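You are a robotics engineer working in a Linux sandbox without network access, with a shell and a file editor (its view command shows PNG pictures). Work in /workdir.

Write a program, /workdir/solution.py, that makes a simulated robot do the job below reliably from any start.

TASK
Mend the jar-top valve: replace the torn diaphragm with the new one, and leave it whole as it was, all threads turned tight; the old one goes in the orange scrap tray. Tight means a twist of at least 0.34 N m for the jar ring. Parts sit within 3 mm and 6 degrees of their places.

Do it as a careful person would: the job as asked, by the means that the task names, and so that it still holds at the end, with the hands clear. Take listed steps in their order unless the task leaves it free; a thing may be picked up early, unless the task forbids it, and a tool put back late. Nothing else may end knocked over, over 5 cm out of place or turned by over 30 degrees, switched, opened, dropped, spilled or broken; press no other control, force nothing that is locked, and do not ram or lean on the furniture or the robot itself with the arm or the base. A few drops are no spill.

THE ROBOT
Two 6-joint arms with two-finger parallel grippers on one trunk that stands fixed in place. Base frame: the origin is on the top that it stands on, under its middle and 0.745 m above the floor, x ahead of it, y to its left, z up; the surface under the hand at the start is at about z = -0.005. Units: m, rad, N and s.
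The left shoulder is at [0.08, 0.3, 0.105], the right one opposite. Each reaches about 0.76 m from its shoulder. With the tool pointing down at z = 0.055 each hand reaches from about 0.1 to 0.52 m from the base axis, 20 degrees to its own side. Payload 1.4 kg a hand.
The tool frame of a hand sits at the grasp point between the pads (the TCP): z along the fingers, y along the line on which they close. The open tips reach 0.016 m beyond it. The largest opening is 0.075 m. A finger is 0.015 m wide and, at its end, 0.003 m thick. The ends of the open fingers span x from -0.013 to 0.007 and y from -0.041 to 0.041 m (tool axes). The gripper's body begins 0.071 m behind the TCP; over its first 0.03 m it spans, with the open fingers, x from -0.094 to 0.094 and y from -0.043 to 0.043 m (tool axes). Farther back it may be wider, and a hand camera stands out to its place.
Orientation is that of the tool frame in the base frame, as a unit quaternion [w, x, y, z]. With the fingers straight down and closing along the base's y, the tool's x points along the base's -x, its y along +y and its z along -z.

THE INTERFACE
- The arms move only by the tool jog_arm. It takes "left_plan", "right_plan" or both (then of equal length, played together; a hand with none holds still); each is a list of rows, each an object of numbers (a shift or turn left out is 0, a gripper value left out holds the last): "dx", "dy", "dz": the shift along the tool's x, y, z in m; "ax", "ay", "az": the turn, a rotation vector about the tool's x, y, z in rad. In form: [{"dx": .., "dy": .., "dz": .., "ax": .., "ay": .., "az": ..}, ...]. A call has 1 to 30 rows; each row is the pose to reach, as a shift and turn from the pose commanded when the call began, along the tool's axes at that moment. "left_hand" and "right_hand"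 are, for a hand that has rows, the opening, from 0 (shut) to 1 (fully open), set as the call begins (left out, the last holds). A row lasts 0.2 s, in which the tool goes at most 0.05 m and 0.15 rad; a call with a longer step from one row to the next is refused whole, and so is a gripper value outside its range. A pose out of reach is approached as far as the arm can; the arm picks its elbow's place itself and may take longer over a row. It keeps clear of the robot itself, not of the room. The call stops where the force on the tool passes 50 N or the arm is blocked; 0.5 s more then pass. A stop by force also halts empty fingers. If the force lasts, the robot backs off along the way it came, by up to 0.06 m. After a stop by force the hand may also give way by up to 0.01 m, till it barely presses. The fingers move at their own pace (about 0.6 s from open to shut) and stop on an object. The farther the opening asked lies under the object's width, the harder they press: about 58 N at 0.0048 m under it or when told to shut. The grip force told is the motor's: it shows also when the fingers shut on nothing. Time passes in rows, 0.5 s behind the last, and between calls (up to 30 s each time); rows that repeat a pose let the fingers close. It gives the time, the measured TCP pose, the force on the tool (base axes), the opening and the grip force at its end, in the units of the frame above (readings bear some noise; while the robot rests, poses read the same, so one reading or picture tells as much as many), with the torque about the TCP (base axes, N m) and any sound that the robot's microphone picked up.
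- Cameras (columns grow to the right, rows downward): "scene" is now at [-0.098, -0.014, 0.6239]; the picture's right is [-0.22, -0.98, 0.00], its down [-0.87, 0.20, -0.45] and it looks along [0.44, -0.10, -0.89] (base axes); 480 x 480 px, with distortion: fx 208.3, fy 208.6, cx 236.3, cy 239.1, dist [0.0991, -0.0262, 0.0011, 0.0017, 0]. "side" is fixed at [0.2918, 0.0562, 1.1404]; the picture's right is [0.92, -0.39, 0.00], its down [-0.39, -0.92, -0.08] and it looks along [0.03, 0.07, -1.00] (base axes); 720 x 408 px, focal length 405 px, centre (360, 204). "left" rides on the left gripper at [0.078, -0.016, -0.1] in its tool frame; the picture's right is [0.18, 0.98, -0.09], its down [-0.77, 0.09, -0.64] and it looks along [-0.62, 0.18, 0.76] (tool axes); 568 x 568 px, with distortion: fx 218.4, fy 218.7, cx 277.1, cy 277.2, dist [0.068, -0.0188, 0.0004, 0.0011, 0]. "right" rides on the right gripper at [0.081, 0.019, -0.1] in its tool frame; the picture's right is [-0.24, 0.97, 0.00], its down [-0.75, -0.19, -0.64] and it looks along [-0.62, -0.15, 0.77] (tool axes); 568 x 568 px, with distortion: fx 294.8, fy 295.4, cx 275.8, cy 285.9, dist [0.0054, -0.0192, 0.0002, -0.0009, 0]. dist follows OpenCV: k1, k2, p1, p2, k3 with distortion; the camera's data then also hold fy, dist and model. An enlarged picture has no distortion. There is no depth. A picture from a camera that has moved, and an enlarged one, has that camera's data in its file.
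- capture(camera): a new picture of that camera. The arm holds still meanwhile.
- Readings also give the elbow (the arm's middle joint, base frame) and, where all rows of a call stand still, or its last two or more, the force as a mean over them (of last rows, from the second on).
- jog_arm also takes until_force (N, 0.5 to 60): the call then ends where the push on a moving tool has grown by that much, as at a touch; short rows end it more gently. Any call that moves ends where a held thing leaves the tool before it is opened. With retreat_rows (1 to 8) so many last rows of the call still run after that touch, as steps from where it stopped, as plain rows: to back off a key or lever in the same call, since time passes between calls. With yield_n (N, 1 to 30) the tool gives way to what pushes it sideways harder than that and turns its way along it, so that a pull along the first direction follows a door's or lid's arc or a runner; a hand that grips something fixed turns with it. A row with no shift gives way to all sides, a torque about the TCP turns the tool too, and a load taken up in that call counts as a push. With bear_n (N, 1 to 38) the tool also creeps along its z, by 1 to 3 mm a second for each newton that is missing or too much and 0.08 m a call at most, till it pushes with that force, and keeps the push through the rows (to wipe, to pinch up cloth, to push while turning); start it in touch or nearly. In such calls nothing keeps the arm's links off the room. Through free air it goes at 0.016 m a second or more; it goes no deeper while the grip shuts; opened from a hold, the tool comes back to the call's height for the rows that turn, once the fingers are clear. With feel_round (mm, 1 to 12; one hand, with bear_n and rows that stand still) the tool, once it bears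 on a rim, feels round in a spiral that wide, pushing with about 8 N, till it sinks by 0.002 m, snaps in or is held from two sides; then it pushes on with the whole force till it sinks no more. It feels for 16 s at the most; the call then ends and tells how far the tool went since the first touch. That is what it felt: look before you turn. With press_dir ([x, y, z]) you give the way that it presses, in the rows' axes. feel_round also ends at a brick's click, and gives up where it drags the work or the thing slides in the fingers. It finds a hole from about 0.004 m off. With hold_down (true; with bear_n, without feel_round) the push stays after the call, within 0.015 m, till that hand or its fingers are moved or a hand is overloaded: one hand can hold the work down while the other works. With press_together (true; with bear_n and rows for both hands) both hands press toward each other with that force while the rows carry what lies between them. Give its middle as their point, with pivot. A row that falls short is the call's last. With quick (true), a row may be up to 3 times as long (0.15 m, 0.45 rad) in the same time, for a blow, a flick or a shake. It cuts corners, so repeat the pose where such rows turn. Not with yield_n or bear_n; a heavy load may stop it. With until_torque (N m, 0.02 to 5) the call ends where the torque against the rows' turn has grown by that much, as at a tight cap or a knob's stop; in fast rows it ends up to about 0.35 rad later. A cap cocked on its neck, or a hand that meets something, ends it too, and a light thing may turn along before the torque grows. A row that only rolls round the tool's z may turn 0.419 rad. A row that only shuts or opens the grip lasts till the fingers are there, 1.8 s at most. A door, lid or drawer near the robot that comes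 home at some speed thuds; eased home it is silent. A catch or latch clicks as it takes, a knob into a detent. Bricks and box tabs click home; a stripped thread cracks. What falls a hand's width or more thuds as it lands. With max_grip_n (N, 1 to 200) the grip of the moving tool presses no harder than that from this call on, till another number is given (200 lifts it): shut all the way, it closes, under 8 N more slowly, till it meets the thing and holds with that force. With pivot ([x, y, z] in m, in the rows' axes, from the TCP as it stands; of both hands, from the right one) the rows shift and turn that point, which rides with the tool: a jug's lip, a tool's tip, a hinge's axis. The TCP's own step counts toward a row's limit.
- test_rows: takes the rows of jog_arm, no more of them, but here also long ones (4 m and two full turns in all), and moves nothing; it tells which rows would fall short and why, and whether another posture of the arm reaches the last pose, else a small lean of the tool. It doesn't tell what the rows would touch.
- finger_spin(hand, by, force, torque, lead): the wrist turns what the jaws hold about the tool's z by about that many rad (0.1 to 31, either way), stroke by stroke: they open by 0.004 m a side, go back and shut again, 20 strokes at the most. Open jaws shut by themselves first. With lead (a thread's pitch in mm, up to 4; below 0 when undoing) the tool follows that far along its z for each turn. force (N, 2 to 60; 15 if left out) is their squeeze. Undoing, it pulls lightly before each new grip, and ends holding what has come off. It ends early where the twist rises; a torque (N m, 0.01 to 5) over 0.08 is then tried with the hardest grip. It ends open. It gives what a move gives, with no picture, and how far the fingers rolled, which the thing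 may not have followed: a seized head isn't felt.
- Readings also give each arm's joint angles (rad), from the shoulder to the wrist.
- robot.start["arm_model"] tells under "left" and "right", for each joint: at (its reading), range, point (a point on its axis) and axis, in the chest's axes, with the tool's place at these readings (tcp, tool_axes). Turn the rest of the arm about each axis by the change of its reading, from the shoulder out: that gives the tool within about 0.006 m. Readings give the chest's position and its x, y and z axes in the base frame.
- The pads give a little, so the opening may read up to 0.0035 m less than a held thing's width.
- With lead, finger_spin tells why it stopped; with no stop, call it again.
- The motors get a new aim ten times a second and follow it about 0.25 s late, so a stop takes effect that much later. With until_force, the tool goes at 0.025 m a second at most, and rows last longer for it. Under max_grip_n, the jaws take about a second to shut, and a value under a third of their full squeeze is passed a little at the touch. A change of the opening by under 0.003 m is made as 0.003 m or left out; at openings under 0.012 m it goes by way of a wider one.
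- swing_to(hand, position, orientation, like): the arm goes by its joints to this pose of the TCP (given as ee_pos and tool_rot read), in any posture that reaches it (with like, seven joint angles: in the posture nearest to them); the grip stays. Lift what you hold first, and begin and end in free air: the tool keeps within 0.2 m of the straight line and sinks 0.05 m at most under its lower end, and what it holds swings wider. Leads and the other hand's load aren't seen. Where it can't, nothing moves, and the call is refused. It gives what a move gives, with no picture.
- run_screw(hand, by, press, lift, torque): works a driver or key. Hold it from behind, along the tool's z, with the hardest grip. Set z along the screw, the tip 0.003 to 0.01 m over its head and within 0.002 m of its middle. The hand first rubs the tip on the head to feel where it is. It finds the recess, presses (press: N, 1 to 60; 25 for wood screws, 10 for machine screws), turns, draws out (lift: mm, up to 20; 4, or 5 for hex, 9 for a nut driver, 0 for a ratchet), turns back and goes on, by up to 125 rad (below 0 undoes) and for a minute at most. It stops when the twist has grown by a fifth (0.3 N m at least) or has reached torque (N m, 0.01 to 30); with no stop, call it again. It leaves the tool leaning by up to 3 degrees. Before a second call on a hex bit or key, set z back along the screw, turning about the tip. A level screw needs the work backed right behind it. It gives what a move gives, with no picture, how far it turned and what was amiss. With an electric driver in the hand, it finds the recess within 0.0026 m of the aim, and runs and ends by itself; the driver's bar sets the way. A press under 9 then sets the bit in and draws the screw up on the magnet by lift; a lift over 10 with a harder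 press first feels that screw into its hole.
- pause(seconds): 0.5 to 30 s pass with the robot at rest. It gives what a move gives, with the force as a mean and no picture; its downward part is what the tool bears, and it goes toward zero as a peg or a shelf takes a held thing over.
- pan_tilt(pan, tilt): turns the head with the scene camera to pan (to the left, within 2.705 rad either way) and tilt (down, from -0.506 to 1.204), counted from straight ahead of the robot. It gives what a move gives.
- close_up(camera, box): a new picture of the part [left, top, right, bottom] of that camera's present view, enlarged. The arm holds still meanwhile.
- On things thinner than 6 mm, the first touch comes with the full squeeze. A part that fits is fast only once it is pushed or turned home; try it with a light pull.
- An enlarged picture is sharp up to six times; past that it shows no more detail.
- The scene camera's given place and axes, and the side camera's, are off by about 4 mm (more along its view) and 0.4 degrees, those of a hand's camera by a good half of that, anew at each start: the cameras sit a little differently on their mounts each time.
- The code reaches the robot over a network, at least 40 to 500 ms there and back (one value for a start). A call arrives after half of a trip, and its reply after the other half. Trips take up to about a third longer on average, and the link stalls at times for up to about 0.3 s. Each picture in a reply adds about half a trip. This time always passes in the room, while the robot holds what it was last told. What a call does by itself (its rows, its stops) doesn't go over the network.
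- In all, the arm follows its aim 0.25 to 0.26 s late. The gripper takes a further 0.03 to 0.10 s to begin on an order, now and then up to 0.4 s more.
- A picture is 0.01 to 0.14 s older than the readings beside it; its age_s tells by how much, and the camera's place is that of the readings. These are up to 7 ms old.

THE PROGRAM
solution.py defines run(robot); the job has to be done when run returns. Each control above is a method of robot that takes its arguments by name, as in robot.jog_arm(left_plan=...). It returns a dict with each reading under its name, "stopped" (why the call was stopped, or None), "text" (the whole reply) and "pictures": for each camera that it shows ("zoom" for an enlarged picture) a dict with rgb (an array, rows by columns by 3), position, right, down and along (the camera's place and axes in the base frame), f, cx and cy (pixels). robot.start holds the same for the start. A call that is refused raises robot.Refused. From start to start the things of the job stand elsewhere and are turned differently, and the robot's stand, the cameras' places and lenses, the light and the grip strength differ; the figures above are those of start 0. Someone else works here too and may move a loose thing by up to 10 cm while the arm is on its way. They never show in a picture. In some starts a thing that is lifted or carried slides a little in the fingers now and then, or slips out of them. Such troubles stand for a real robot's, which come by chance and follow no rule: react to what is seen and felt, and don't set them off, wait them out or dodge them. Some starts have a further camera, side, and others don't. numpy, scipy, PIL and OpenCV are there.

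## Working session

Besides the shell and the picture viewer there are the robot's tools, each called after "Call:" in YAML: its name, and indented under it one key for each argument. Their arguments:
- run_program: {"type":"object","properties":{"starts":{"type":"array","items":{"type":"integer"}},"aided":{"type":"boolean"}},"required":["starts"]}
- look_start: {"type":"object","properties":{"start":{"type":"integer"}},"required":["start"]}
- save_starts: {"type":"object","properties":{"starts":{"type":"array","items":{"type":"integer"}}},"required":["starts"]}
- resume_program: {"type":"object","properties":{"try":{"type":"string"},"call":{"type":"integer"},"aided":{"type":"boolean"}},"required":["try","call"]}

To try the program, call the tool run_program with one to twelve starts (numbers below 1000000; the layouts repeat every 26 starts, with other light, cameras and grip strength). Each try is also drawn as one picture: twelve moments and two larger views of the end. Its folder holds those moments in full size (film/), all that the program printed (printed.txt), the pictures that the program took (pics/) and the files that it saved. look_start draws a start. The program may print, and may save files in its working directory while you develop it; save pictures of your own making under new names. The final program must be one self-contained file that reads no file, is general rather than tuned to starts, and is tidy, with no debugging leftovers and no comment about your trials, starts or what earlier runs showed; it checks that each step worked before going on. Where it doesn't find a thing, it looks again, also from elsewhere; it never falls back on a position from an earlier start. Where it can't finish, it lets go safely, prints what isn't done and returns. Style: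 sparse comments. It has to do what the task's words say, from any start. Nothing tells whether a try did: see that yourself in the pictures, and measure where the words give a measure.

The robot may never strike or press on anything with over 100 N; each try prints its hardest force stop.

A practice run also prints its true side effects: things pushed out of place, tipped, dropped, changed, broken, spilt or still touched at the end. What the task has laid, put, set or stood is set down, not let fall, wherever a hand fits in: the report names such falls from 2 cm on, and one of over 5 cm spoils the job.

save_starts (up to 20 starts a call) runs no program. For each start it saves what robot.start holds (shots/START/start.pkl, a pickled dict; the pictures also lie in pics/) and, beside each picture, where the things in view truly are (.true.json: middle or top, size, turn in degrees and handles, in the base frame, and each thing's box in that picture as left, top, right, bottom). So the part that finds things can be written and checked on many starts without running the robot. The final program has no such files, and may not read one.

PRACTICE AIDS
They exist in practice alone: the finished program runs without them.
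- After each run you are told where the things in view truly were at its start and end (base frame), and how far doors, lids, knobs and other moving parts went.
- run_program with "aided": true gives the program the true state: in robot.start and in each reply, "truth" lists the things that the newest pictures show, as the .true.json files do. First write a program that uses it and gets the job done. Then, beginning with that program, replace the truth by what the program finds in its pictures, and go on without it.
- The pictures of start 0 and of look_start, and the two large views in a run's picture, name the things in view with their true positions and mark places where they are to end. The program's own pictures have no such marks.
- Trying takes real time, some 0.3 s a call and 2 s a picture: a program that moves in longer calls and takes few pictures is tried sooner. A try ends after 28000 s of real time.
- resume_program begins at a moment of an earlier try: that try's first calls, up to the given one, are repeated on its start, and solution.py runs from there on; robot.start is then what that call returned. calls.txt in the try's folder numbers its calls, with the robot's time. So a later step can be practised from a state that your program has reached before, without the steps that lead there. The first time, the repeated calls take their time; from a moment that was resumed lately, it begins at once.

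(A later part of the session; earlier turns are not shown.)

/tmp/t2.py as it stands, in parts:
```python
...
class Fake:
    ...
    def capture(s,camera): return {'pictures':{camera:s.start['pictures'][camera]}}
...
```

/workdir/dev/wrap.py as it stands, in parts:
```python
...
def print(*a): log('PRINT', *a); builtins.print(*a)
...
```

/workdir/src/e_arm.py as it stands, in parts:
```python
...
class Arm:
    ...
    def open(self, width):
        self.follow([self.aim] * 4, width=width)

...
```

View /workdir/runs/037_start3007/film.png

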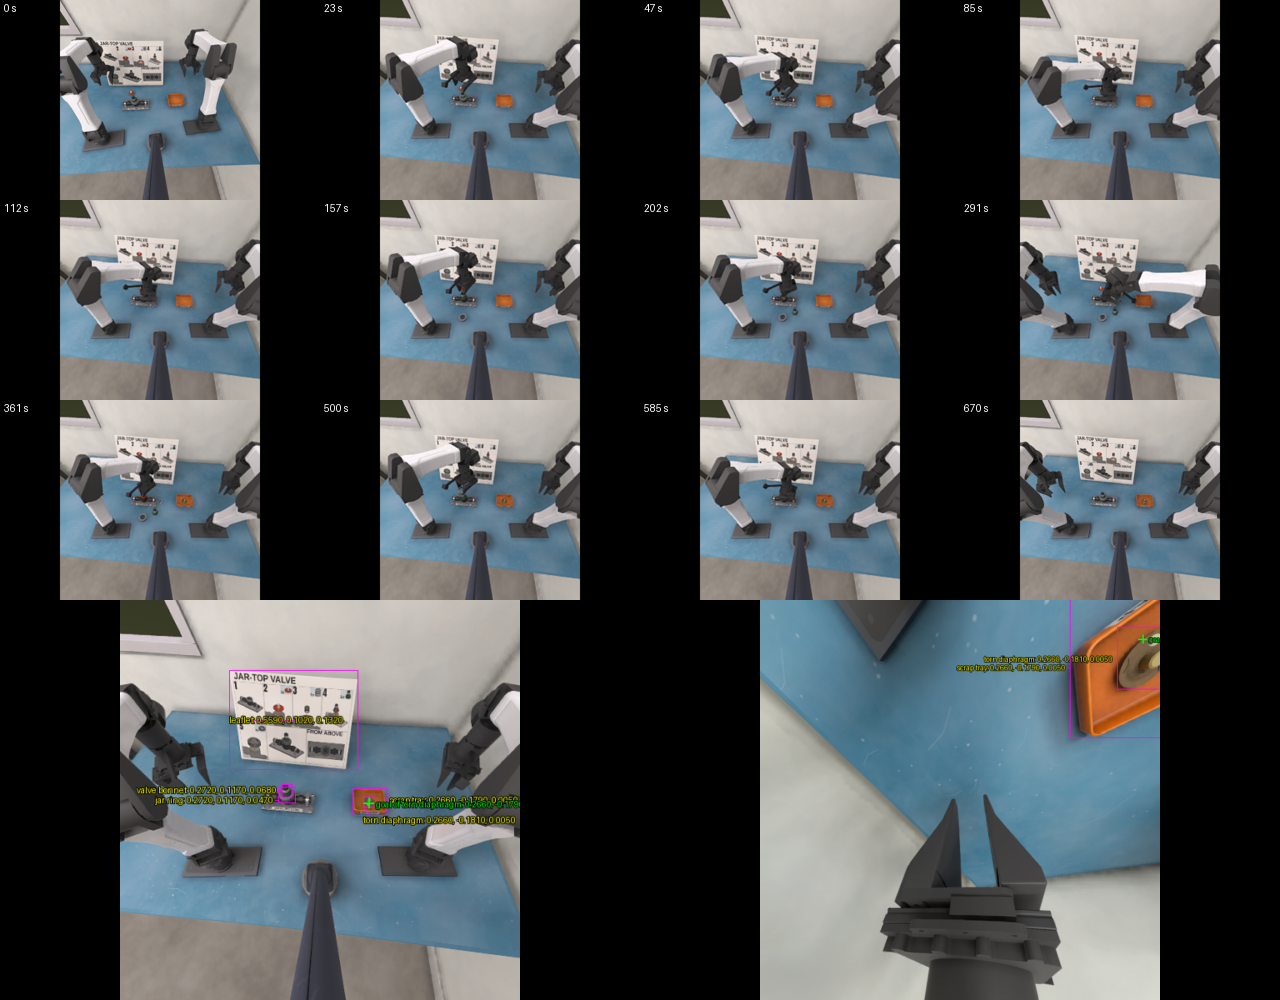

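Call:
run_program:
  starts: [3011,3012,3013,3014,3015,3016,3017,3018,3019,3020,3021,3022]

```text
start 3011: the program ran to its end; ended at 635 s after 434 calls; force stops 0; side effects: none; picture: runs/038_start3011/film.png
truly, at the start (base frame, m): new diaphragm middle [0.129, 0.001, 0.005], turned 57.0 degrees; valve bonnet middle [0.337, 0.046, 0.081], turned -94.0 degrees; jar ring middle [0.337, 0.046, 0.057], turned -94.0 degrees; orange scrap tray top [0.223, -0.165, -0.004], turned -106.0 degrees; scrap tray middle [0.223, -0.165, 0.007], turned -106.0 degrees; leaflet middle [0.552, -0.033, 0.124], turned -109.0 degrees
truly, at the end (base frame, m): new diaphragm middle [0.338, 0.046, 0.056], turned 42.0 degrees; valve bonnet middle [0.337, 0.047, 0.081], turned -95.0 degrees; jar ring middle [0.337, 0.046, 0.057], turned -75.0 degrees; torn diaphragm middle [0.222, -0.165, 0.009], turned -158.0 degrees; orange scrap tray top [0.223, -0.165, -0.004], turned -106.0 degrees; scrap tray middle [0.223, -0.165, 0.007], turned -106.0 degrees

start 3012: the program ran to its end; ended at 684 s after 468 calls; force stops 0; side effects: none; picture: runs/038_start3012/film.png
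truly, at the start (base frame, m): new diaphragm middle [0.094, 0.05, 0.011], turned -14.0 degrees; valve bonnet middle [0.288, 0.191, 0.084], turned -87.0 degrees; jar ring middle [0.288, 0.191, 0.061], turned -87.0 degrees; orange scrap tray top [0.328, -0.122, 0.003], turned -83.0 degrees; leaflet middle [0.534, 0.251, 0.136], turned -76.0 degrees; scrap tray middle [0.328, -0.122, 0.013], turned -83.0 degrees
truly, at the end (base frame, m): new diaphragm middle [0.289, 0.191, 0.059], turned 2.0 degrees; valve bonnet middle [0.288, 0.192, 0.084], turned -87.0 degrees; jar ring middle [0.288, 0.191, 0.061], turned -14.0 degrees; torn diaphragm middle [0.328, -0.121, 0.015], turned -147.0 degrees; orange scrap tray top [0.328, -0.122, 0.003], turned -83.0 degrees; scrap tray middle [0.328, -0.122, 0.013], turned -83.0 degrees; leaflet middle [0.534, 0.251, 0.136], turned -76.0 degrees

start 3013: the program ran to its end; ended at 695 s after 450 calls; force stops 0; side effects: none; picture: runs/038_start3013/film.png
truly, at the start (base frame, m): new diaphragm middle [0.192, 0.084, 0.003], turned 59.0 degrees; valve bonnet middle [0.275, 0.281, 0.069], turned -79.0 degrees; jar ring middle [0.275, 0.281, 0.048], turned -79.0 degrees; orange scrap tray top [0.342, -0.034, -0.005], turned -81.0 degrees; leaflet middle [0.553, 0.323, 0.121], turned -91.0 degrees; scrap tray middle [0.342, -0.034, 0.006], turned -81.0 degrees
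truly, at the end (base frame, m): new diaphragm middle [0.275, 0.28, 0.047], turned 115.0 degrees; valve bonnet middle [0.275, 0.28, 0.069], turned -73.0 degrees; jar ring middle [0.275, 0.281, 0.048], turned -119.0 degrees; torn diaphragm middle [0.343, -0.038, 0.006], turned -108.0 degrees; orange scrap tray top [0.342, -0.034, -0.005], turned -81.0 degrees; leaflet middle [0.553, 0.323, 0.121], turned -91.0 degrees; scrap tray middle [0.342, -0.034, 0.006], turned -81.0 degrees

start 3014: the program ran to its end; ended at 794 s after 466 calls; force stops 0; side effects: none; picture: runs/038_start3014/film.png
truly, at the start (base frame, m): new diaphragm middle [0.378, -0.391, 0.005], turned 108.0 degrees; valve bonnet middle [0.298, 0.145, 0.076], turned -82.0 degrees; jar ring middle [0.298, 0.145, 0.055], turned 140.0 degrees; orange scrap tray top [0.361, -0.136, -0.003], turned -70.0 degrees; leaflet middle [0.501, 0.208, 0.117], turned -101.0 degrees; scrap tray middle [0.361, -0.136, 0.007], turned -70.0 degrees
truly, at the end (base frame, m): new diaphragm middle [0.299, 0.145, 0.052], turned -178.0 degrees; valve bonnet middle [0.298, 0.145, 0.076], turned -83.0 degrees; jar ring middle [0.298, 0.145, 0.053], turned -80.0 degrees; torn diaphragm middle [0.357, -0.138, 0.009], turned -157.0 degrees; orange scrap tray top [0.361, -0.136, -0.003], turned -70.0 degrees; scrap tray middle [0.361, -0.136, 0.007], turned -70.0 degrees; leaflet middle [0.501, 0.208, 0.117], turned -101.0 degrees

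start 3015: the program ran to its end; ended at 861 s after 498 calls; force stops 0; side effects: none; picture: runs/038_start3015/film.png
truly, at the start (base frame, m): new diaphragm middle [0.433, 0.137, 0.009], turned -74.0 degrees; valve bonnet middle [0.347, 0.129, 0.081], turned -105.0 degrees; jar ring middle [0.347, 0.129, 0.058], turned -105.0 degrees; orange scrap tray top [0.293, -0.169, 0.001], turned -117.0 degrees; scrap tray middle [0.293, -0.169, 0.012], turned -117.0 degrees; leaflet middle [0.545, 0.002, 0.13], turned -107.0 degrees
truly, at the end (base frame, m): new diaphragm middle [0.347, 0.128, 0.057], turned -16.0 degrees; valve bonnet middle [0.347, 0.128, 0.081], turned -104.0 degrees; jar ring middle [0.347, 0.129, 0.058], turned -129.0 degrees; torn diaphragm middle [0.288, -0.169, 0.013], turned 136.0 degrees; orange scrap tray top [0.293, -0.169, 0.001], turned -117.0 degrees; scrap tray middle [0.293, -0.169, 0.012], turned -117.0 degrees

start 3016: the program ran to its end; ended at 787 s after 509 calls; force stops 0; side effects: none; picture: runs/038_start3016/film.png
truly, at the start (base frame, m): new diaphragm middle [0.082, -0.137, 0.006], turned 171.0 degrees; valve bonnet middle [0.353, 0.129, 0.074], turned -102.0 degrees; jar ring middle [0.353, 0.129, 0.053], turned -16.0 degrees; orange scrap tray top [0.302, -0.168, -0.001], turned -107.0 degrees; scrap tray middle [0.302, -0.168, 0.01], turned -107.0 degrees; leaflet middle [0.644, 0.199, 0.128], turned -119.0 degrees
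truly, at the end (base frame, m): new diaphragm middle [0.353, 0.129, 0.051], turned 155.0 degrees; valve bonnet middle [0.353, 0.13, 0.074], turned -102.0 degrees; jar ring middle [0.353, 0.129, 0.052], turned -125.0 degrees; torn diaphragm middle [0.302, -0.168, 0.01], turned -87.0 degrees; orange scrap tray top [0.301, -0.168, -0.001], turned -107.0 degrees; scrap tray middle [0.301, -0.168, 0.01], turned -107.0 degrees; leaflet middle [0.644, 0.199, 0.128], turned -119.0 degrees

start 3017: the program ran to its end; ended at 719 s after 422 calls; force stops 0; side effects: none; picture: runs/038_start3017/film.png
truly, at the start (base frame, m): new diaphragm middle [0.0, 0.089, 0.002], turned 96.0 degrees; valve bonnet middle [0.28, 0.121, 0.07], turned -98.0 degrees; jar ring middle [0.28, 0.121, 0.049], turned 61.0 degrees; orange scrap tray top [0.241, -0.178, -0.006], turned -81.0 degrees; scrap tray middle [0.241, -0.178, 0.005], turned -81.0 degrees; leaflet middle [0.481, 0.024, 0.13], turned -95.0 degrees
truly, at the end (base frame, m): new diaphragm middle [0.28, 0.121, 0.047], turned -129.0 degrees; valve bonnet middle [0.28, 0.121, 0.07], turned -97.0 degrees; jar ring middle [0.28, 0.121, 0.048], turned -109.0 degrees; torn diaphragm middle [0.239, -0.175, 0.006], turned 175.0 degrees; orange scrap tray top [0.239, -0.174, -0.006], turned -81.0 degrees; scrap tray middle [0.239, -0.174, 0.005], turned -81.0 degrees; leaflet middle [0.481, 0.024, 0.13], turned -95.0 degrees

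start 3018: the program ran to its end; ended at 695 s after 471 calls; force stops 0; side effects: none; picture: runs/038_start3018/film.png
truly, at the start (base frame, m): new diaphragm middle [0.593, -0.22, 0.006], turned 0.0 degrees; valve bonnet middle [0.294, 0.145, 0.073], turned -86.0 degrees; jar ring middle [0.294, 0.145, 0.052], turned -86.0 degrees; orange scrap tray top [0.306, -0.111, -0.002], turned -2.0 degrees; scrap tray middle [0.306, -0.111, 0.009], turned -2.0 degrees; leaflet middle [0.609, 0.126, 0.125], turned -89.0 degrees
truly, at the end (base frame, m): new diaphragm middle [0.294, 0.144, 0.051], turned 59.0 degrees; valve bonnet middle [0.294, 0.145, 0.073], turned -86.0 degrees; jar ring middle [0.294, 0.145, 0.052], turned -96.0 degrees; torn diaphragm middle [0.307, -0.111, 0.01], turned -101.0 degrees; orange scrap tray top [0.306, -0.111, -0.002], turned -2.0 degrees; scrap tray middle [0.306, -0.111, 0.009], turned -2.0 degrees; leaflet middle [0.609, 0.126, 0.125], turned -89.0 degrees

start 3019: the program ran to its end; ended at 755 s after 457 calls; force stops 0; side effects: none; picture: runs/038_start3019/film.png
truly, at the start (base frame, m): new diaphragm middle [0.187, 0.171, 0.008], turned -179.0 degrees; valve bonnet middle [0.257, 0.141, 0.077], turned -82.0 degrees; jar ring middle [0.257, 0.141, 0.055], turned -82.0 degrees; orange scrap tray top [0.322, -0.169, 0.0], turned -74.0 degrees; leaflet middle [0.528, 0.172, 0.13], turned -90.0 degrees; scrap tray middle [0.322, -0.169, 0.01], turned -74.0 degrees
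truly, at the end (base frame, m): new diaphragm middle [0.257, 0.141, 0.054], turned 171.0 degrees; valve bonnet middle [0.256, 0.142, 0.077], turned -82.0 degrees; jar ring middle [0.257, 0.141, 0.055], turned -121.0 degrees; torn diaphragm middle [0.32, -0.171, 0.012], turned 157.0 degrees; orange scrap tray top [0.322, -0.169, 0.0], turned -74.0 degrees; scrap tray middle [0.322, -0.169, 0.01], turned -74.0 degrees; leaflet middle [0.528, 0.172, 0.13], turned -90.0 degrees

start 3020: the program ran to its end; ended at 816 s after 408 calls; force stops 0; side effects: none; picture: runs/038_start3020/film.png
truly, at the start (base frame, m): new diaphragm middle [0.328, -0.27, 0.006], turned 157.0 degrees; valve bonnet middle [0.316, 0.158, 0.081], turned -91.0 degrees; jar ring middle [0.316, 0.158, 0.058], turned -91.0 degrees; orange scrap tray top [0.209, -0.01, -0.002], turned 159.0 degrees; leaflet middle [0.577, 0.285, 0.133], turned -111.0 degrees; scrap tray middle [0.209, -0.01, 0.009], turned 159.0 degrees
truly, at the end (base frame, m): new diaphragm middle [0.316, 0.158, 0.056], turned -130.0 degrees; valve bonnet middle [0.316, 0.159, 0.081], turned -90.0 degrees; jar ring middle [0.316, 0.158, 0.058], turned -34.0 degrees; torn diaphragm middle [0.21, -0.012, 0.01], turned -136.0 degrees; orange scrap tray top [0.209, -0.01, -0.002], turned 159.0 degrees; leaflet middle [0.577, 0.285, 0.133], turned -111.0 degrees; scrap tray middle [0.209, -0.01, 0.009], turned 159.0 degrees

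start 3021: the program ran to its end; ended at 840 s after 466 calls; force stops 0; side effects: none; picture: runs/038_start3021/film.png
truly, at the start (base frame, m): new diaphragm middle [0.021, -0.113, 0.004], turned -123.0 degrees; valve bonnet middle [0.318, 0.089, 0.077], turned -123.0 degrees; jar ring middle [0.318, 0.089, 0.054], turned -123.0 degrees; orange scrap tray top [0.162, -0.192, -0.004], turned -134.0 degrees; scrap tray middle [0.162, -0.192, 0.006], turned -134.0 degrees; leaflet middle [0.541, 0.036, 0.132], turned -123.0 degrees
truly, at the end (base frame, m): new diaphragm middle [0.317, 0.089, 0.053], turned -138.0 degrees; valve bonnet middle [0.317, 0.089, 0.077], turned -123.0 degrees; jar ring middle [0.318, 0.089, 0.054], turned -164.0 degrees; torn diaphragm middle [0.165, -0.191, 0.008], turned 162.0 degrees; orange scrap tray top [0.162, -0.192, -0.004], turned -134.0 degrees; scrap tray middle [0.162, -0.192, 0.006], turned -134.0 degrees

start 3022: the program ran to its end; ended at 644 s after 401 calls; force stops 0; side effects: none; picture: runs/038_start3022/film.png
truly, at the start (base frame, m): new diaphragm middle [0.179, 0.189, 0.012], turned -99.0 degrees; valve bonnet middle [0.293, 0.078, 0.087], turned -79.0 degrees; jar ring middle [0.293, 0.078, 0.065], turned 96.0 degrees; orange scrap tray top [0.366, -0.232, 0.003], turned -82.0 degrees; scrap tray middle [0.366, -0.232, 0.014], turned -82.0 degrees; leaflet middle [0.596, 0.242, 0.143], turned -80.0 degrees
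truly, at the end (base frame, m): new diaphragm middle [0.292, 0.078, 0.062], turned -129.0 degrees; valve bonnet middle [0.292, 0.078, 0.087], turned -79.0 degrees; jar ring middle [0.293, 0.078, 0.063], turned -22.0 degrees; torn diaphragm middle [0.366, -0.233, 0.016], turned -123.0 degrees; orange scrap tray top [0.366, -0.232, 0.003], turned -82.0 degrees; scrap tray middle [0.366, -0.232, 0.014], turned -82.0 degrees; leaflet middle [0.596, 0.242, 0.143], turned -80.0 degrees
```

```bash
cd /workdir; cat runs/038_*/printed.txt; cat dev/rp.py; ls runs/038_start3013/pics | grep png | wc -l; python3 dev/rp.py runs/038_start3013 20 140 2 190
```

```text
import sys,glob,re,cv2,numpy as np
d=sys.argv[1]; a,b=map(int,sys.argv[2:4]); step=int(sys.argv[4]) if len(sys.argv)>4 else 1; size=int(sys.argv[5]) if len(sys.argv)>5 else 200
fs=sorted((int(re.search(r'(\d+)_\w+\.png',f).group(1)),f) for f in glob.glob(d+'/pics/*.png'))
fs=[(n,f) for n,f in fs if a<=n<=b][::step]; ims=[]
for n,f in fs:
    im=cv2.resize(cv2.imread(f),(size,size),interpolation=cv2.INTER_AREA); cv2.putText(im,str(n),(3,18),0,.6,(0,255,0),2); ims.append(im)
c=min(len(ims),1600//size)
while len(ims)%c: ims.append(ims[0]*0)
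cv2.imwrite('/tmp/a.png',np.vstack([np.hstack(ims[i:i+c]) for i in range(0,len(ims),c)])); print(len(fs))
138
8
```

View /tmp/a.png

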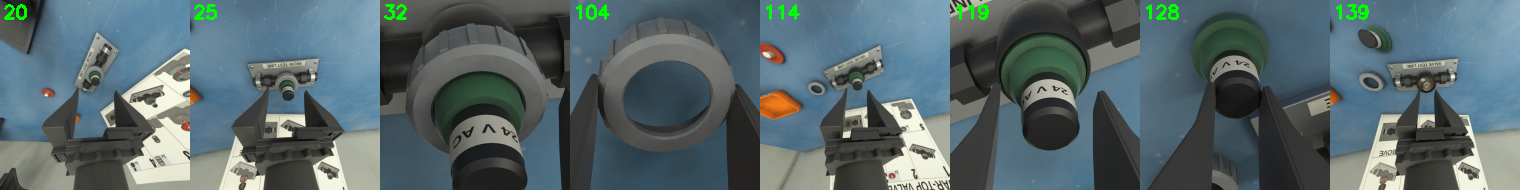

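Call:
run_program:
  starts: [3023,3024,3025,41207,58113,77431,102938,214365,333781,480019,725550,999321]

```text
start 3023: the program ran to its end; ended at 798 s after 497 calls; force stops 0; side effects: none; picture: runs/039_start3023/film.png
truly, at the start (base frame, m): new diaphragm middle [0.274, 0.126, 0.008], turned 90.0 degrees; valve bonnet middle [0.302, 0.064, 0.075], turned -120.0 degrees; jar ring middle [0.302, 0.064, 0.054], turned -120.0 degrees; orange scrap tray top [0.225, -0.176, 0.0], turned 156.0 degrees; scrap tray middle [0.225, -0.176, 0.011], turned 156.0 degrees; leaflet middle [0.53, 0.003, 0.137], turned -123.0 degrees
truly, at the end (base frame, m): new diaphragm middle [0.302, 0.063, 0.052], turned 29.0 degrees; valve bonnet middle [0.302, 0.064, 0.075], turned -117.0 degrees; jar ring middle [0.302, 0.064, 0.054], turned -155.0 degrees; torn diaphragm middle [0.227, -0.176, 0.012], turned -106.0 degrees; orange scrap tray top [0.225, -0.176, 0.0], turned 156.0 degrees; scrap tray middle [0.225, -0.176, 0.011], turned 156.0 degrees

start 3024: the program ran to its end; ended at 662 s after 434 calls; force stops 0; side effects: none; picture: runs/039_start3024/film.png
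truly, at the start (base frame, m): new diaphragm middle [0.443, 0.168, 0.006], turned 92.0 degrees; valve bonnet middle [0.352, 0.21, 0.075], turned -96.0 degrees; jar ring middle [0.352, 0.21, 0.054], turned 74.0 degrees; orange scrap tray top [0.326, -0.121, -0.001], turned -98.0 degrees; scrap tray middle [0.326, -0.121, 0.009], turned -98.0 degrees; leaflet middle [0.708, 0.203, 0.133], turned -94.0 degrees
truly, at the end (base frame, m): new diaphragm middle [0.352, 0.209, 0.052], turned 92.0 degrees; valve bonnet middle [0.351, 0.21, 0.075], turned -97.0 degrees; jar ring middle [0.352, 0.21, 0.053], turned -125.0 degrees; torn diaphragm middle [0.327, -0.121, 0.01], turned -125.0 degrees; orange scrap tray top [0.326, -0.121, -0.001], turned -98.0 degrees; scrap tray middle [0.326, -0.121, 0.009], turned -98.0 degrees

start 3025: the program ran to its end; ended at 755 s after 458 calls; force stops 0; side effects: none; picture: runs/039_start3025/film.png
truly, at the start (base frame, m): new diaphragm middle [0.068, 0.132, 0.009], turned 49.0 degrees; valve bonnet middle [0.312, 0.147, 0.08], turned -92.0 degrees; jar ring middle [0.312, 0.147, 0.059], turned 95.0 degrees; orange scrap tray top [0.3, -0.144, 0.001], turned -79.0 degrees; scrap tray middle [0.3, -0.144, 0.012], turned -79.0 degrees; leaflet middle [0.616, 0.065, 0.129], turned -80.0 degrees
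truly, at the end (base frame, m): new diaphragm middle [0.312, 0.147, 0.056], turned 82.0 degrees; valve bonnet middle [0.312, 0.147, 0.08], turned -92.0 degrees; jar ring middle [0.312, 0.147, 0.057], turned -73.0 degrees; torn diaphragm middle [0.301, -0.144, 0.013], turned -78.0 degrees; orange scrap tray top [0.3, -0.144, 0.001], turned -79.0 degrees; scrap tray middle [0.3, -0.144, 0.012], turned -79.0 degrees

start 41207: the program ran to its end; ended at 586 s after 414 calls; force stops 0; side effects: none; picture: runs/039_start41207/film.png
truly, at the start (base frame, m): new diaphragm middle [0.192, 0.084, 0.003], turned 59.0 degrees; valve bonnet middle [0.275, 0.281, 0.069], turned -79.0 degrees; jar ring middle [0.275, 0.281, 0.048], turned -79.0 degrees; orange scrap tray top [0.342, -0.034, -0.005], turned -81.0 degrees; leaflet middle [0.553, 0.323, 0.121], turned -91.0 degrees; scrap tray middle [0.342, -0.034, 0.006], turned -81.0 degrees
truly, at the end (base frame, m): new diaphragm middle [0.274, 0.281, 0.047], turned 105.0 degrees; valve bonnet middle [0.274, 0.28, 0.069], turned -79.0 degrees; jar ring middle [0.275, 0.281, 0.048], turned -115.0 degrees; torn diaphragm middle [0.343, -0.036, 0.006], turned -123.0 degrees; orange scrap tray top [0.342, -0.034, -0.005], turned -81.0 degrees; leaflet middle [0.553, 0.323, 0.121], turned -91.0 degrees; scrap tray middle [0.342, -0.034, 0.006], turned -81.0 degrees

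start 58113: the program ran to its end; ended at 810 s after 459 calls; force stops 0; side effects: none; picture: runs/039_start58113/film.png
truly, at the start (base frame, m): new diaphragm middle [0.187, 0.171, 0.008], turned -179.0 degrees; valve bonnet middle [0.257, 0.141, 0.077], turned -82.0 degrees; jar ring middle [0.257, 0.141, 0.055], turned -82.0 degrees; orange scrap tray top [0.322, -0.169, 0.0], turned -74.0 degrees; leaflet middle [0.528, 0.172, 0.13], turned -90.0 degrees; scrap tray middle [0.322, -0.169, 0.01], turned -74.0 degrees
truly, at the end (base frame, m): new diaphragm middle [0.257, 0.141, 0.054], turned -166.0 degrees; valve bonnet middle [0.257, 0.142, 0.077], turned -82.0 degrees; jar ring middle [0.257, 0.141, 0.055], turned -121.0 degrees; torn diaphragm middle [0.321, -0.169, 0.011], turned -158.0 degrees; orange scrap tray top [0.322, -0.169, 0.0], turned -74.0 degrees; scrap tray middle [0.322, -0.169, 0.01], turned -74.0 degrees; leaflet middle [0.528, 0.172, 0.13], turned -90.0 degrees

start 77431: the program ran to its end; ended at 688 s after 467 calls; force stops 0; side effects: none; picture: runs/039_start77431/film.png
truly, at the start (base frame, m): new diaphragm middle [0.187, 0.171, 0.008], turned -179.0 degrees; valve bonnet middle [0.257, 0.141, 0.077], turned -82.0 degrees; jar ring middle [0.257, 0.141, 0.055], turned -82.0 degrees; orange scrap tray top [0.322, -0.169, 0.0], turned -74.0 degrees; leaflet middle [0.528, 0.172, 0.13], turned -90.0 degrees; scrap tray middle [0.322, -0.169, 0.01], turned -74.0 degrees
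truly, at the end (base frame, m): new diaphragm middle [0.256, 0.141, 0.054], turned 174.0 degrees; valve bonnet middle [0.256, 0.141, 0.077], turned -84.0 degrees; jar ring middle [0.257, 0.141, 0.055], turned -122.0 degrees; torn diaphragm middle [0.321, -0.172, 0.012], turned -19.0 degrees; orange scrap tray top [0.322, -0.169, 0.0], turned -74.0 degrees; scrap tray middle [0.322, -0.169, 0.01], turned -74.0 degrees; leaflet middle [0.528, 0.172, 0.13], turned -90.0 degrees

start 102938: the program ran to its end; ended at 775 s after 434 calls; force stops 0; side effects: none; picture: runs/039_start102938/film.png
truly, at the start (base frame, m): new diaphragm middle [0.328, -0.27, 0.006], turned 157.0 degrees; valve bonnet middle [0.316, 0.158, 0.081], turned -91.0 degrees; jar ring middle [0.316, 0.158, 0.058], turned -91.0 degrees; orange scrap tray top [0.209, -0.01, -0.002], turned 159.0 degrees; leaflet middle [0.577, 0.285, 0.133], turned -111.0 degrees; scrap tray middle [0.209, -0.01, 0.009], turned 159.0 degrees
truly, at the end (base frame, m): new diaphragm middle [0.316, 0.158, 0.056], turned -143.0 degrees; valve bonnet middle [0.316, 0.158, 0.081], turned -91.0 degrees; jar ring middle [0.316, 0.158, 0.058], turned -135.0 degrees; torn diaphragm middle [0.21, -0.013, 0.01], turned -136.0 degrees; orange scrap tray top [0.21, -0.01, -0.002], turned 159.0 degrees; leaflet middle [0.577, 0.285, 0.133], turned -111.0 degrees; scrap tray middle [0.21, -0.01, 0.009], turned 159.0 degrees

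start 214365: the program ran to its end; ended at 714 s after 391 calls; force stops 0; side effects: none; picture: runs/039_start214365/film.png
truly, at the start (base frame, m): new diaphragm middle [0.129, 0.001, 0.005], turned 57.0 degrees; valve bonnet middle [0.337, 0.046, 0.081], turned -94.0 degrees; jar ring middle [0.337, 0.046, 0.057], turned -94.0 degrees; orange scrap tray top [0.223, -0.165, -0.004], turned -106.0 degrees; scrap tray middle [0.223, -0.165, 0.007], turned -106.0 degrees; leaflet middle [0.552, -0.033, 0.124], turned -109.0 degrees
truly, at the end (base frame, m): new diaphragm middle [0.336, 0.046, 0.056], turned 26.0 degrees; valve bonnet middle [0.337, 0.046, 0.081], turned -91.0 degrees; jar ring middle [0.337, 0.046, 0.057], turned -74.0 degrees; torn diaphragm middle [0.221, -0.166, 0.009], turned -140.0 degrees; orange scrap tray top [0.223, -0.165, -0.004], turned -106.0 degrees; scrap tray middle [0.223, -0.165, 0.007], turned -106.0 degrees

start 333781: the program ran to its end; ended at 781 s after 432 calls; force stops 0; side effects: none; picture: runs/039_start333781/film.png
truly, at the start (base frame, m): new diaphragm middle [0.234, -0.043, 0.006], turned 108.0 degrees; valve bonnet middle [0.279, 0.183, 0.081], turned -79.0 degrees; jar ring middle [0.279, 0.183, 0.057], turned -79.0 degrees; orange scrap tray top [0.353, -0.144, -0.003], turned -92.0 degrees; scrap tray middle [0.353, -0.144, 0.008], turned -92.0 degrees; leaflet middle [0.587, 0.176, 0.121], turned -59.0 degrees
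truly, at the end (base frame, m): new diaphragm middle [0.279, 0.182, 0.056], turned 123.0 degrees; valve bonnet middle [0.278, 0.183, 0.081], turned -78.0 degrees; jar ring middle [0.279, 0.183, 0.057], turned -74.0 degrees; torn diaphragm middle [0.352, -0.145, 0.01], turned -79.0 degrees; orange scrap tray top [0.353, -0.144, -0.003], turned -92.0 degrees; scrap tray middle [0.353, -0.144, 0.008], turned -92.0 degrees; leaflet middle [0.587, 0.176, 0.121], turned -59.0 degrees

start 480019: the program ran to its end; ended at 649 s after 434 calls; force stops 0; side effects: none; picture: runs/039_start480019/film.png
truly, at the start (base frame, m): new diaphragm middle [0.274, 0.126, 0.008], turned 90.0 degrees; valve bonnet middle [0.302, 0.064, 0.075], turned -120.0 degrees; jar ring middle [0.302, 0.064, 0.054], turned -120.0 degrees; orange scrap tray top [0.225, -0.176, 0.0], turned 156.0 degrees; scrap tray middle [0.225, -0.176, 0.011], turned 156.0 degrees; leaflet middle [0.53, 0.003, 0.137], turned -123.0 degrees
truly, at the end (base frame, m): new diaphragm middle [0.302, 0.064, 0.052], turned 139.0 degrees; valve bonnet middle [0.302, 0.064, 0.075], turned -120.0 degrees; jar ring middle [0.302, 0.064, 0.054], turned -138.0 degrees; torn diaphragm middle [0.226, -0.176, 0.012], turned -106.0 degrees; orange scrap tray top [0.225, -0.176, 0.0], turned 156.0 degrees; scrap tray middle [0.225, -0.176, 0.011], turned 156.0 degrees

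start 725550: the program ran to its end; ended at 681 s after 404 calls; force stops 0; side effects: none; picture: runs/039_start725550/film.png
truly, at the start (base frame, m): new diaphragm middle [0.192, -0.139, 0.003], turned 70.0 degrees; valve bonnet middle [0.299, 0.295, 0.07], turned -89.0 degrees; jar ring middle [0.299, 0.295, 0.049], turned -24.0 degrees; orange scrap tray top [0.36, 0.089, -0.005], turned -88.0 degrees; scrap tray middle [0.36, 0.089, 0.005], turned -88.0 degrees; leaflet middle [0.635, 0.373, 0.123], turned -81.0 degrees
truly, at the end (base frame, m): new diaphragm middle [0.299, 0.295, 0.048], turned 40.0 degrees; valve bonnet middle [0.299, 0.295, 0.07], turned -87.0 degrees; jar ring middle [0.299, 0.295, 0.049], turned -50.0 degrees; torn diaphragm middle [0.361, 0.088, 0.006], turned -135.0 degrees; orange scrap tray top [0.36, 0.089, -0.005], turned -88.0 degrees; scrap tray middle [0.36, 0.089, 0.005], turned -88.0 degrees; leaflet middle [0.635, 0.373, 0.123], turned -81.0 degrees

start 999321: the program ran to its end; ended at 724 s after 457 calls; force stops 0; side effects: none; picture: runs/039_start999321/film.png
truly, at the start (base frame, m): new diaphragm middle [0.418, -0.147, 0.004], turned -94.0 degrees; valve bonnet middle [0.242, 0.22, 0.072], turned -90.0 degrees; jar ring middle [0.242, 0.22, 0.051], turned -90.0 degrees; orange scrap tray top [0.257, -0.108, -0.003], turned -92.0 degrees; leaflet middle [0.498, 0.139, 0.135], turned -78.0 degrees; scrap tray middle [0.257, -0.108, 0.008], turned -92.0 degrees
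truly, at the end (base frame, m): new diaphragm middle [0.242, 0.22, 0.049], turned -49.0 degrees; valve bonnet middle [0.242, 0.22, 0.072], turned -91.0 degrees; jar ring middle [0.242, 0.22, 0.051], turned -36.0 degrees; torn diaphragm middle [0.26, -0.111, 0.008], turned -104.0 degrees; orange scrap tray top [0.257, -0.108, -0.003], turned -92.0 degrees; scrap tray middle [0.257, -0.108, 0.008], turned -92.0 degrees; leaflet middle [0.498, 0.139, 0.135], turned -78.0 degrees
```

```bash
cd /workdir && cat runs/039_*/printed.txt; cp solution.py dev/final_v2.py; cat dev/x_res.py dev/x_torque.py; cat dev/wrap.py; tail -30 runs/038_start3020/calls.txt | tr '\n' ';'
```

```text
def _run(robot):
    for c in ('left', 'right', 'scene'): robot.start['pictures'][c] = robot.capture(camera=c)['pictures'][c]
    job = Job(robot); job.bench.seated = []; job.prepare()
    for p in (RING, BONNET, SPRING): job.find(p)
    for s in STEPS[4:]: job.bring(*s)
    job.retire()
class Done(Exception): pass
def _unscrew(self):
    arm, bench = self.arm, self.bench
    start = arm.aim
    def yaw():
        arm.look(); return [t['yaw'] for t in self.link.now['truth'] if 'jar ring' in t['name'] or 'bonnet' in t['name']]
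    arm.grip(200)
    arm.go([self.screwed(start, a, 0) for a in np.linspace(0, 0.3, 10)])
    for i in range(28):
        a = 0.3 - (0.06 * min(i, 4) + 0.02 * max(i - 4, 0))
        arm.follow([self.screwed(start, a, 0)] * 3)
        m = [self.link.call('pause', seconds=0.5)['left_moment'][2] for _ in range(2)]
        log('EXP', round(a, 2), arm.read('grasp_force'), yaw(), m, 'lag', round(np.degrees(gap(arm.aim, arm.tool)[1][2]), 2), 'read', round(np.degrees(gap(start, arm.tool)[1][2]), 2))
    log(self.link.call('pause', seconds=2)['text'])
    arm.move(arm.tool); arm.open(OPEN); self.rise(0.05); log('EXP', yaw())
    raise Done
Job.unscrew = _unscrew
def _run(robot):
    job = Job(robot); job.prepare()
    try: job.bring(RING, ASIDE)
    except Done: pass


# ======== development logging ========
import builtins, pickle, traceback, time, copy
_out = open('out.txt', 'w'); _calls = []; _fits = []; _state = {}
np.set_printoptions(precision=1, suppress=True, linewidth=200)
def heading(tool): return np.arctan2(-tool[0, 1], tool[1, 1])
def log(*a): builtins.print(f'[{len(_calls)}]', *a, file=_out, flush=True)
def print(*a): log('PRINT', *a); builtins.print(*a)
_call = Link.call
def _logged_call(self, name, **kw):
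    r = _call(self, name, **kw)
    _calls.append((name, {k: v for k, v in kw.items() if 'plan' not in k}, {k: v for k, v in r.items() if k not in ('pictures',)}))
    if r.get('stopped') or r.get('heard') or 'out of reach' in r['text']: log('!!', name, r.get('stopped'), r.get('heard'), 'REACH' if 'out of reach' in r['text'] else '')
    for p in r['pictures'].values(): p['call'] = len(_calls); p['truth'] = r.get('truth')
    return r
Link.call = _logged_call
_vinit = View.__init__
def _view_init(self, p): _vinit(self, p); self.call = p.get('call', 0); self.truth = p.get('truth')
View.__init__ = _view_init
_NAMES = {id(FIXTURE): 'fix', id(TORN.shape): 'dia', id(RING.shape): 'ring', id(BONNET.shape): 'bonnet', id(SPRING.shape): 'spring'}
def _pk(t): return (_NAMES[id(t.shape)], t.T.copy(), t.scale)
_locate = locate
def locate(view, thing, a, b, c, others=(), **kw):
    t0 = time.time(); r = _locate(view, thing, a, b, c, others, **kw); who = [f.name for f in traceback.extract_stack()[:-1] if f.name[0] != '<'][-1]
    _fits.append((who, view.call, view.T.copy(), np.packbits(view.hidden), _pk(thing), (a, b, c), [_pk(t) for t in others], kw, _pk(r[0]), r[1]))
    if who not in ('identify', 'find_valve'):
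        job = _state['job']; v = job.bench.valve; n = _NAMES[id(thing.shape)]; extra = ''
        if n != 'fix':
            extra = f' rel {(r[0].middle - v.T[:3, 3]) / MM} low {v.local(r[0].point(0))} lean {np.degrees(lean(r[0].T)):.1f}'
            ts = [t for t in view.truth or [] if n in t['name'].replace('spring', 'spring' if n == 'spring' else '')]
            if ts and 'origin' in _state:
                es = [(r[0].middle - v.T[:3, 3] - (np.array(t['centre']) - _state['origin'])) / MM for t in ts]; i = np.argmin(norm(np.array(es)))
                extra += f' ERR {es[i]} tilt {ts[i].get("tilt")}'
        log(f'  fit#{len(_fits) - 1} {who} {n} q={r[1]:.2f} d {(r[0].middle - thing.middle) / MM} dt {np.degrees(norm(swing(thing.T[:3, 2], r[0].T[:3, 2]))):.1f}{extra}')
    return r
def _trace(cls, name, after=None):
    f = getattr(cls, name)
    def g(self, *a, **k):
        if cls is Job: _state['job'] = self
        if not after: log('>', name, *[getattr(x, 'name', getattr(x, 'side', x if isinstance(x, str) else np.array(x) / MM if np.shape(x) == (3,) else '')) for x in a])
        t0 = time.process_time()
        try: r = f(self, *a, **k)
        except Trouble as e:
            if not getattr(e, 'told', 0): log('TROUBLE in', name, e); e.told = 1
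            raise
        if after: log('<', name, after(self, r, *a), f'({time.process_time() - t0:.1f}s)' if time.process_time() - t0 > 1 else '')
        return r
    setattr(cls, name, g)
for _n in 'prepare bring pick set_down insert unscrew screw_on find find_tray use recover pinch'.split():
    if hasattr(Job, _n): _trace(Job, _n)
def _armstate(s, r=None, *a):
    d, w = gap(s.aim, s.tool)
    return f'{s.side[0]} at {s.tool[:3, 3] / MM} h {np.degrees(heading(s.tool)):.0f} lean {180 - np.degrees(lean(s.tool)):.0f} err {d / MM} {np.degrees(w)} F {np.array(s.read("force"))} Mz {s.read("moment")[2]} w {s.width / MM:.1f}'
_trace(Arm, 'follow', _armstate)
_trace(Job, 'calibrate', lambda s, r: f'{np.degrees(s.arm.errors[:6])} {s.arm.errors[6:] / MM} scale {s.bench.valve.scale / MM:.4f} true {_state.get("scale")}')
_trace(Job, 'plan', lambda s, r, *a: r and f'{r[0].side} h {np.degrees(heading(r[1])):.0f} lean {180 - np.degrees(lean(r[1])):.0f} {r[2] if isinstance(r[2], str) else r[2] / MM} {r[3:]}')
_trace(Bench, 'identify', lambda s, r, v, part, p: f'{part.name} {r[0].middle / MM} lean {np.degrees(lean(r[0].T)):.0f} q={r[1]:.2f}')
_run = run
def run(robot):
    t = {t['name']: t for t in robot.start.get('truth') or []}
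    if 'leaflet' in t and 'valve bonnet' in t:
        z = t['leaflet']['foot_top_z'][0]; _state['origin'] = np.r_[t['valve bonnet']['centre'][:2], z]; _state['scale'] = round((t['valve bonnet']['foot_top_z'][1] - z) / .1107, 4)
    try: _run(robot)
    except Exception: log('CRASH', traceback.format_exc()); raise
    finally: pickle.dump(dict(robot.start), open('start.pkl', 'wb')); log('END time', _calls[-1][2].get('time_s'), 'cpu', round(time.process_time())); pickle.dump((_calls, _fits), open('log.pkl', 'wb'))
379 770.9 s jog_arm;380 772.2 s jog_arm;381 773.6 s jog_arm;382 775.0 s jog_arm;383 776.3 s jog_arm;384 777.7 s jog_arm;385 779.0 s jog_arm;386 780.4 s jog_arm;387 781.8 s jog_arm;388 783.1 s jog_arm;389 784.5 s jog_arm;390 785.8 s jog_arm;391 787.2 s jog_arm;392 788.5 s jog_arm;393 789.9 s jog_arm;394 791.3 s jog_arm;395 792.6 s jog_arm;396 794.0 s jog_arm;397 795.3 s jog_arm;398 796.7 s jog_arm;399 798.0 s jog_arm;400 799.4 s jog_arm;401 800.8 s jog_arm;402 802.7 s jog_arm;403 803.2 s capture;404 804.1 s close_up;405 806.9 s jog_arm;406 807.4 s capture;407 808.3 s close_up;408 815.7 s jog_arm;
```

```bash
cd /workdir && cat > solution.py <<'E'
import numpy as np
from scipy.spatial.transform import Rotation
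def run(robot):
    r = robot.start
    side = 'left' if r['left_grasp_force'] > 5 else 'right'
    def yaw():
        return [x['yaw'] for x in robot.capture(camera=side)['truth'] if 'jar ring' in x['name']]
    print('last step', side, r[side + '_moment'], r[side + '_grasp_force'], yaw())
    w, x, y, z = r[side + '_tool_rot']; up = Rotation.from_quat([x, y, z, w]).as_matrix()[2]
    def turn(a):
        return robot.jog_arm(**{side + '_plan': [dict(zip(('ax', 'ay', 'az'), map(float, up * a)))] * 3})[side + '_moment'][2]
    for i in range(25):
        m = turn(0.015); print('back', m, yaw())
        if m < -0.05: break
    for i in range(30):
        m = turn(-0.012); print('on', m, yaw())
        if m > 0.62: break
E
```

```text
(no output)
```

Call:
resume_program:
  try: "038_start3020"
  call: 400
  aided: true

```text
start 3020: the program ran to its end; ended at 836 s after 33 calls; force stops 0; side effects: vr ring is still touched; picture: runs/040_start3020/film.png
truly, at the start (base frame, m): new diaphragm middle [0.328, -0.27, 0.006], turned 157.0 degrees; valve bonnet middle [0.316, 0.158, 0.081], turned -91.0 degrees; jar ring middle [0.316, 0.158, 0.058], turned -91.0 degrees; orange scrap tray top [0.209, -0.01, -0.002], turned 159.0 degrees; leaflet middle [0.577, 0.285, 0.133], turned -111.0 degrees; scrap tray middle [0.209, -0.01, 0.009], turned 159.0 degrees
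truly, at the end (base frame, m): new diaphragm middle [0.316, 0.158, 0.056], turned -130.0 degrees; valve bonnet middle [0.316, 0.159, 0.081], turned -90.0 degrees; jar ring middle [0.316, 0.158, 0.058], turned -34.0 degrees; torn diaphragm middle [0.21, -0.012, 0.01], turned -136.0 degrees; orange scrap tray top [0.209, -0.01, -0.002], turned 159.0 degrees; scrap tray middle [0.209, -0.01, 0.009], turned 159.0 degrees; leaflet middle [0.577, 0.285, 0.133], turned -111.0 degrees
last step left [-0.4, 0.42, 1.01] 55.4 [-34.0]
back 0.85 [-34.0]
back 0.75 [-34.0]
back 0.66 [-34.0]
back 0.47 [-34.0]
back 0.35 [-34.0]
back 0.31 [-34.0]
back 0.11 [-34.0]
back 0.05 [-34.0]
back -0.08 [-34.0]
on 0.03 [-34.0]
on 0.08 [-34.0]
on 0.25 [-34.0]
on 0.32 [-34.0]
on 0.38 [-34.0]
on 0.45 [-34.0]
on 0.73 [-34.0]
```

```bash
cd /workdir && cp dev/final_v2.py solution.py && cmp solution.py runs/039_start3023/solution.py && echo same; for d in runs/037_* runs/038_* runs/039_*; do echo "$(basename $d) pics $(ls $d/pics/*.png | wc -l) scene: $(ls $d/pics | grep 'scene.png' | cut -d_ -f1 | tr '\n' ' ') left $(ls $d/pics | grep -c 'left.png') right $(ls $d/pics | grep -c 'right.png') zoom $(ls $d/pics | grep -c 'zoom.png')"; done
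```

```text
same
037_start3000 pics 106 scene: 000 002 007 009 010  left 39 right 1 zoom 60
037_start3001 pics 130 scene: 000 002 007 009 010  left 45 right 6 zoom 73
037_start3002 pics 119 scene: 000 002 007 009 010  left 46 right 1 zoom 66
037_start3003 pics 144 scene: 000 002 007 009 010  left 46 right 9 zoom 83
037_start3004 pics 136 scene: 000 002 007 009 010  left 45 right 7 zoom 78
037_start3005 pics 134 scene: 000 002 007 009 010  left 46 right 7 zoom 75
037_start3006 pics 127 scene: 000 002 007 009 010  left 44 right 9 zoom 68
037_start3007 pics 125 scene: 000 002 007 009 010  left 42 right 7 zoom 70
037_start3008 pics 125 scene: 000 002 007 009 010  left 41 right 11 zoom 67
037_start3009 pics 122 scene: 000 002 007 009 010  left 41 right 7 zoom 68
037_start3010 pics 118 scene: 000 002 007 009 010  left 44 right 1 zoom 67
037_start39 pics 137 scene: 000 002 007 009 010  left 49 right 9 zoom 73
038_start3011 pics 119 scene: 000 002 007 009 010  left 40 right 9 zoom 64
038_start3012 pics 132 scene: 000 002 007 009 010  left 46 right 7 zoom 73
038_start3013 pics 138 scene: 000 002 007 009 010  left 55 right 1 zoom 76
038_start3014 pics 134 scene: 000 002 007 009 010  left 44 right 7 zoom 77
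038_start3015 pics 143 scene: 000 002 007 009 010 287  left 44 right 8 zoom 84
038_start3016 pics 149 scene: 000 002 007 009 010  left 54 right 7 zoom 82
038_start3017 pics 130 scene: 000 002 007 009 010  left 38 right 14 zoom 72
038_start3018 pics 133 scene: 000 002 007 009 010  left 43 right 7 zoom 77
038_start3019 pics 133 scene: 000 002 007 009 010  left 46 right 7 zoom 74
038_start3020 pics 118 scene: 000 002 007 009 010  left 40 right 6 zoom 66
038_start3021 pics 130 scene: 000 002 007 009 010  left 45 right 7 zoom 72
038_start3022 pics 115 scene: 000 002 007 009 010  left 38 right 9 zoom 62
039_start102938 pics 128 scene: 000 002 007 009 010  left 45 right 6 zoom 71
039_start214365 pics 118 scene: 000 002 007 009 010  left 39 right 9 zoom 64
039_start3023 pics 143 scene: 000 002 007 009 010  left 51 right 9 zoom 77
039_start3024 pics 128 scene: 000 002 007 009 010  left 44 right 7 zoom 71
039_start3025 pics 132 scene: 000 002 007 009 010  left 46 right 7 zoom 73
039_start333781 pics 127 scene: 000 002 007 009 010  left 43 right 7 zoom 71
039_start41207 pics 112 scene: 000 002 007 009 010  left 42 right 1 zoom 63
039_start480019 pics 123 scene: 000 002 007 009 010  left 42 right 9 zoom 66
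039_start58113 pics 131 scene: 000 002 007 009 010  left 45 right 7 zoom 73
039_start725550 pics 123 scene: 000 002 007 009 010  left 46 right 1 zoom 70
039_start77431 pics 129 scene: 000 002 007 009 010  left 44 right 7 zoom 72
039_start999321 pics 132 scene: 000 002 007 009 010  left 46 right 6 zoom 74
```

```bash
cd /workdir && python3 dev/rp.py runs/038_start3015 235 345 1 200; cp /tmp/a.png /tmp/b.png
cat > /tmp/seq.py <<'E'
import glob,re
for d in sorted(glob.glob('/workdir/runs/03[789]_*')):
    s=''.join({'jog_arm':'.','capture':'C','close_up':'z','pan_tilt':'p'}.get(l.split()[3],'?') for l in open(d+'/calls.txt') if l[0].isdigit())
    s=re.sub(r'\.+',' ',s)
    odd=[w for w in s.split()[3:] if w not in('C','z','Cz','CzC')]
    print(d.split('/')[-1],odd)
E
python3 /tmp/seq.py
```

```text
35
037_start3000 []
037_start3001 []
037_start3002 []
037_start3003 []
037_start3004 []
037_start3005 []
037_start3006 []
037_start3007 []
037_start3008 []
037_start3009 []
037_start3010 []
037_start39 []
038_start3011 []
038_start3012 []
038_start3013 []
038_start3014 []
038_start3015 []
038_start3016 []
038_start3017 []
038_start3018 []
038_start3019 []
038_start3020 []
038_start3021 []
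038_start3022 []
039_start102938 []
039_start214365 []
039_start3023 ['Czz']
039_start3024 []
039_start3025 []
039_start333781 []
039_start41207 []
039_start480019 []
039_start58113 []
039_start725550 ['Czz']
039_start77431 []
039_start999321 []
```

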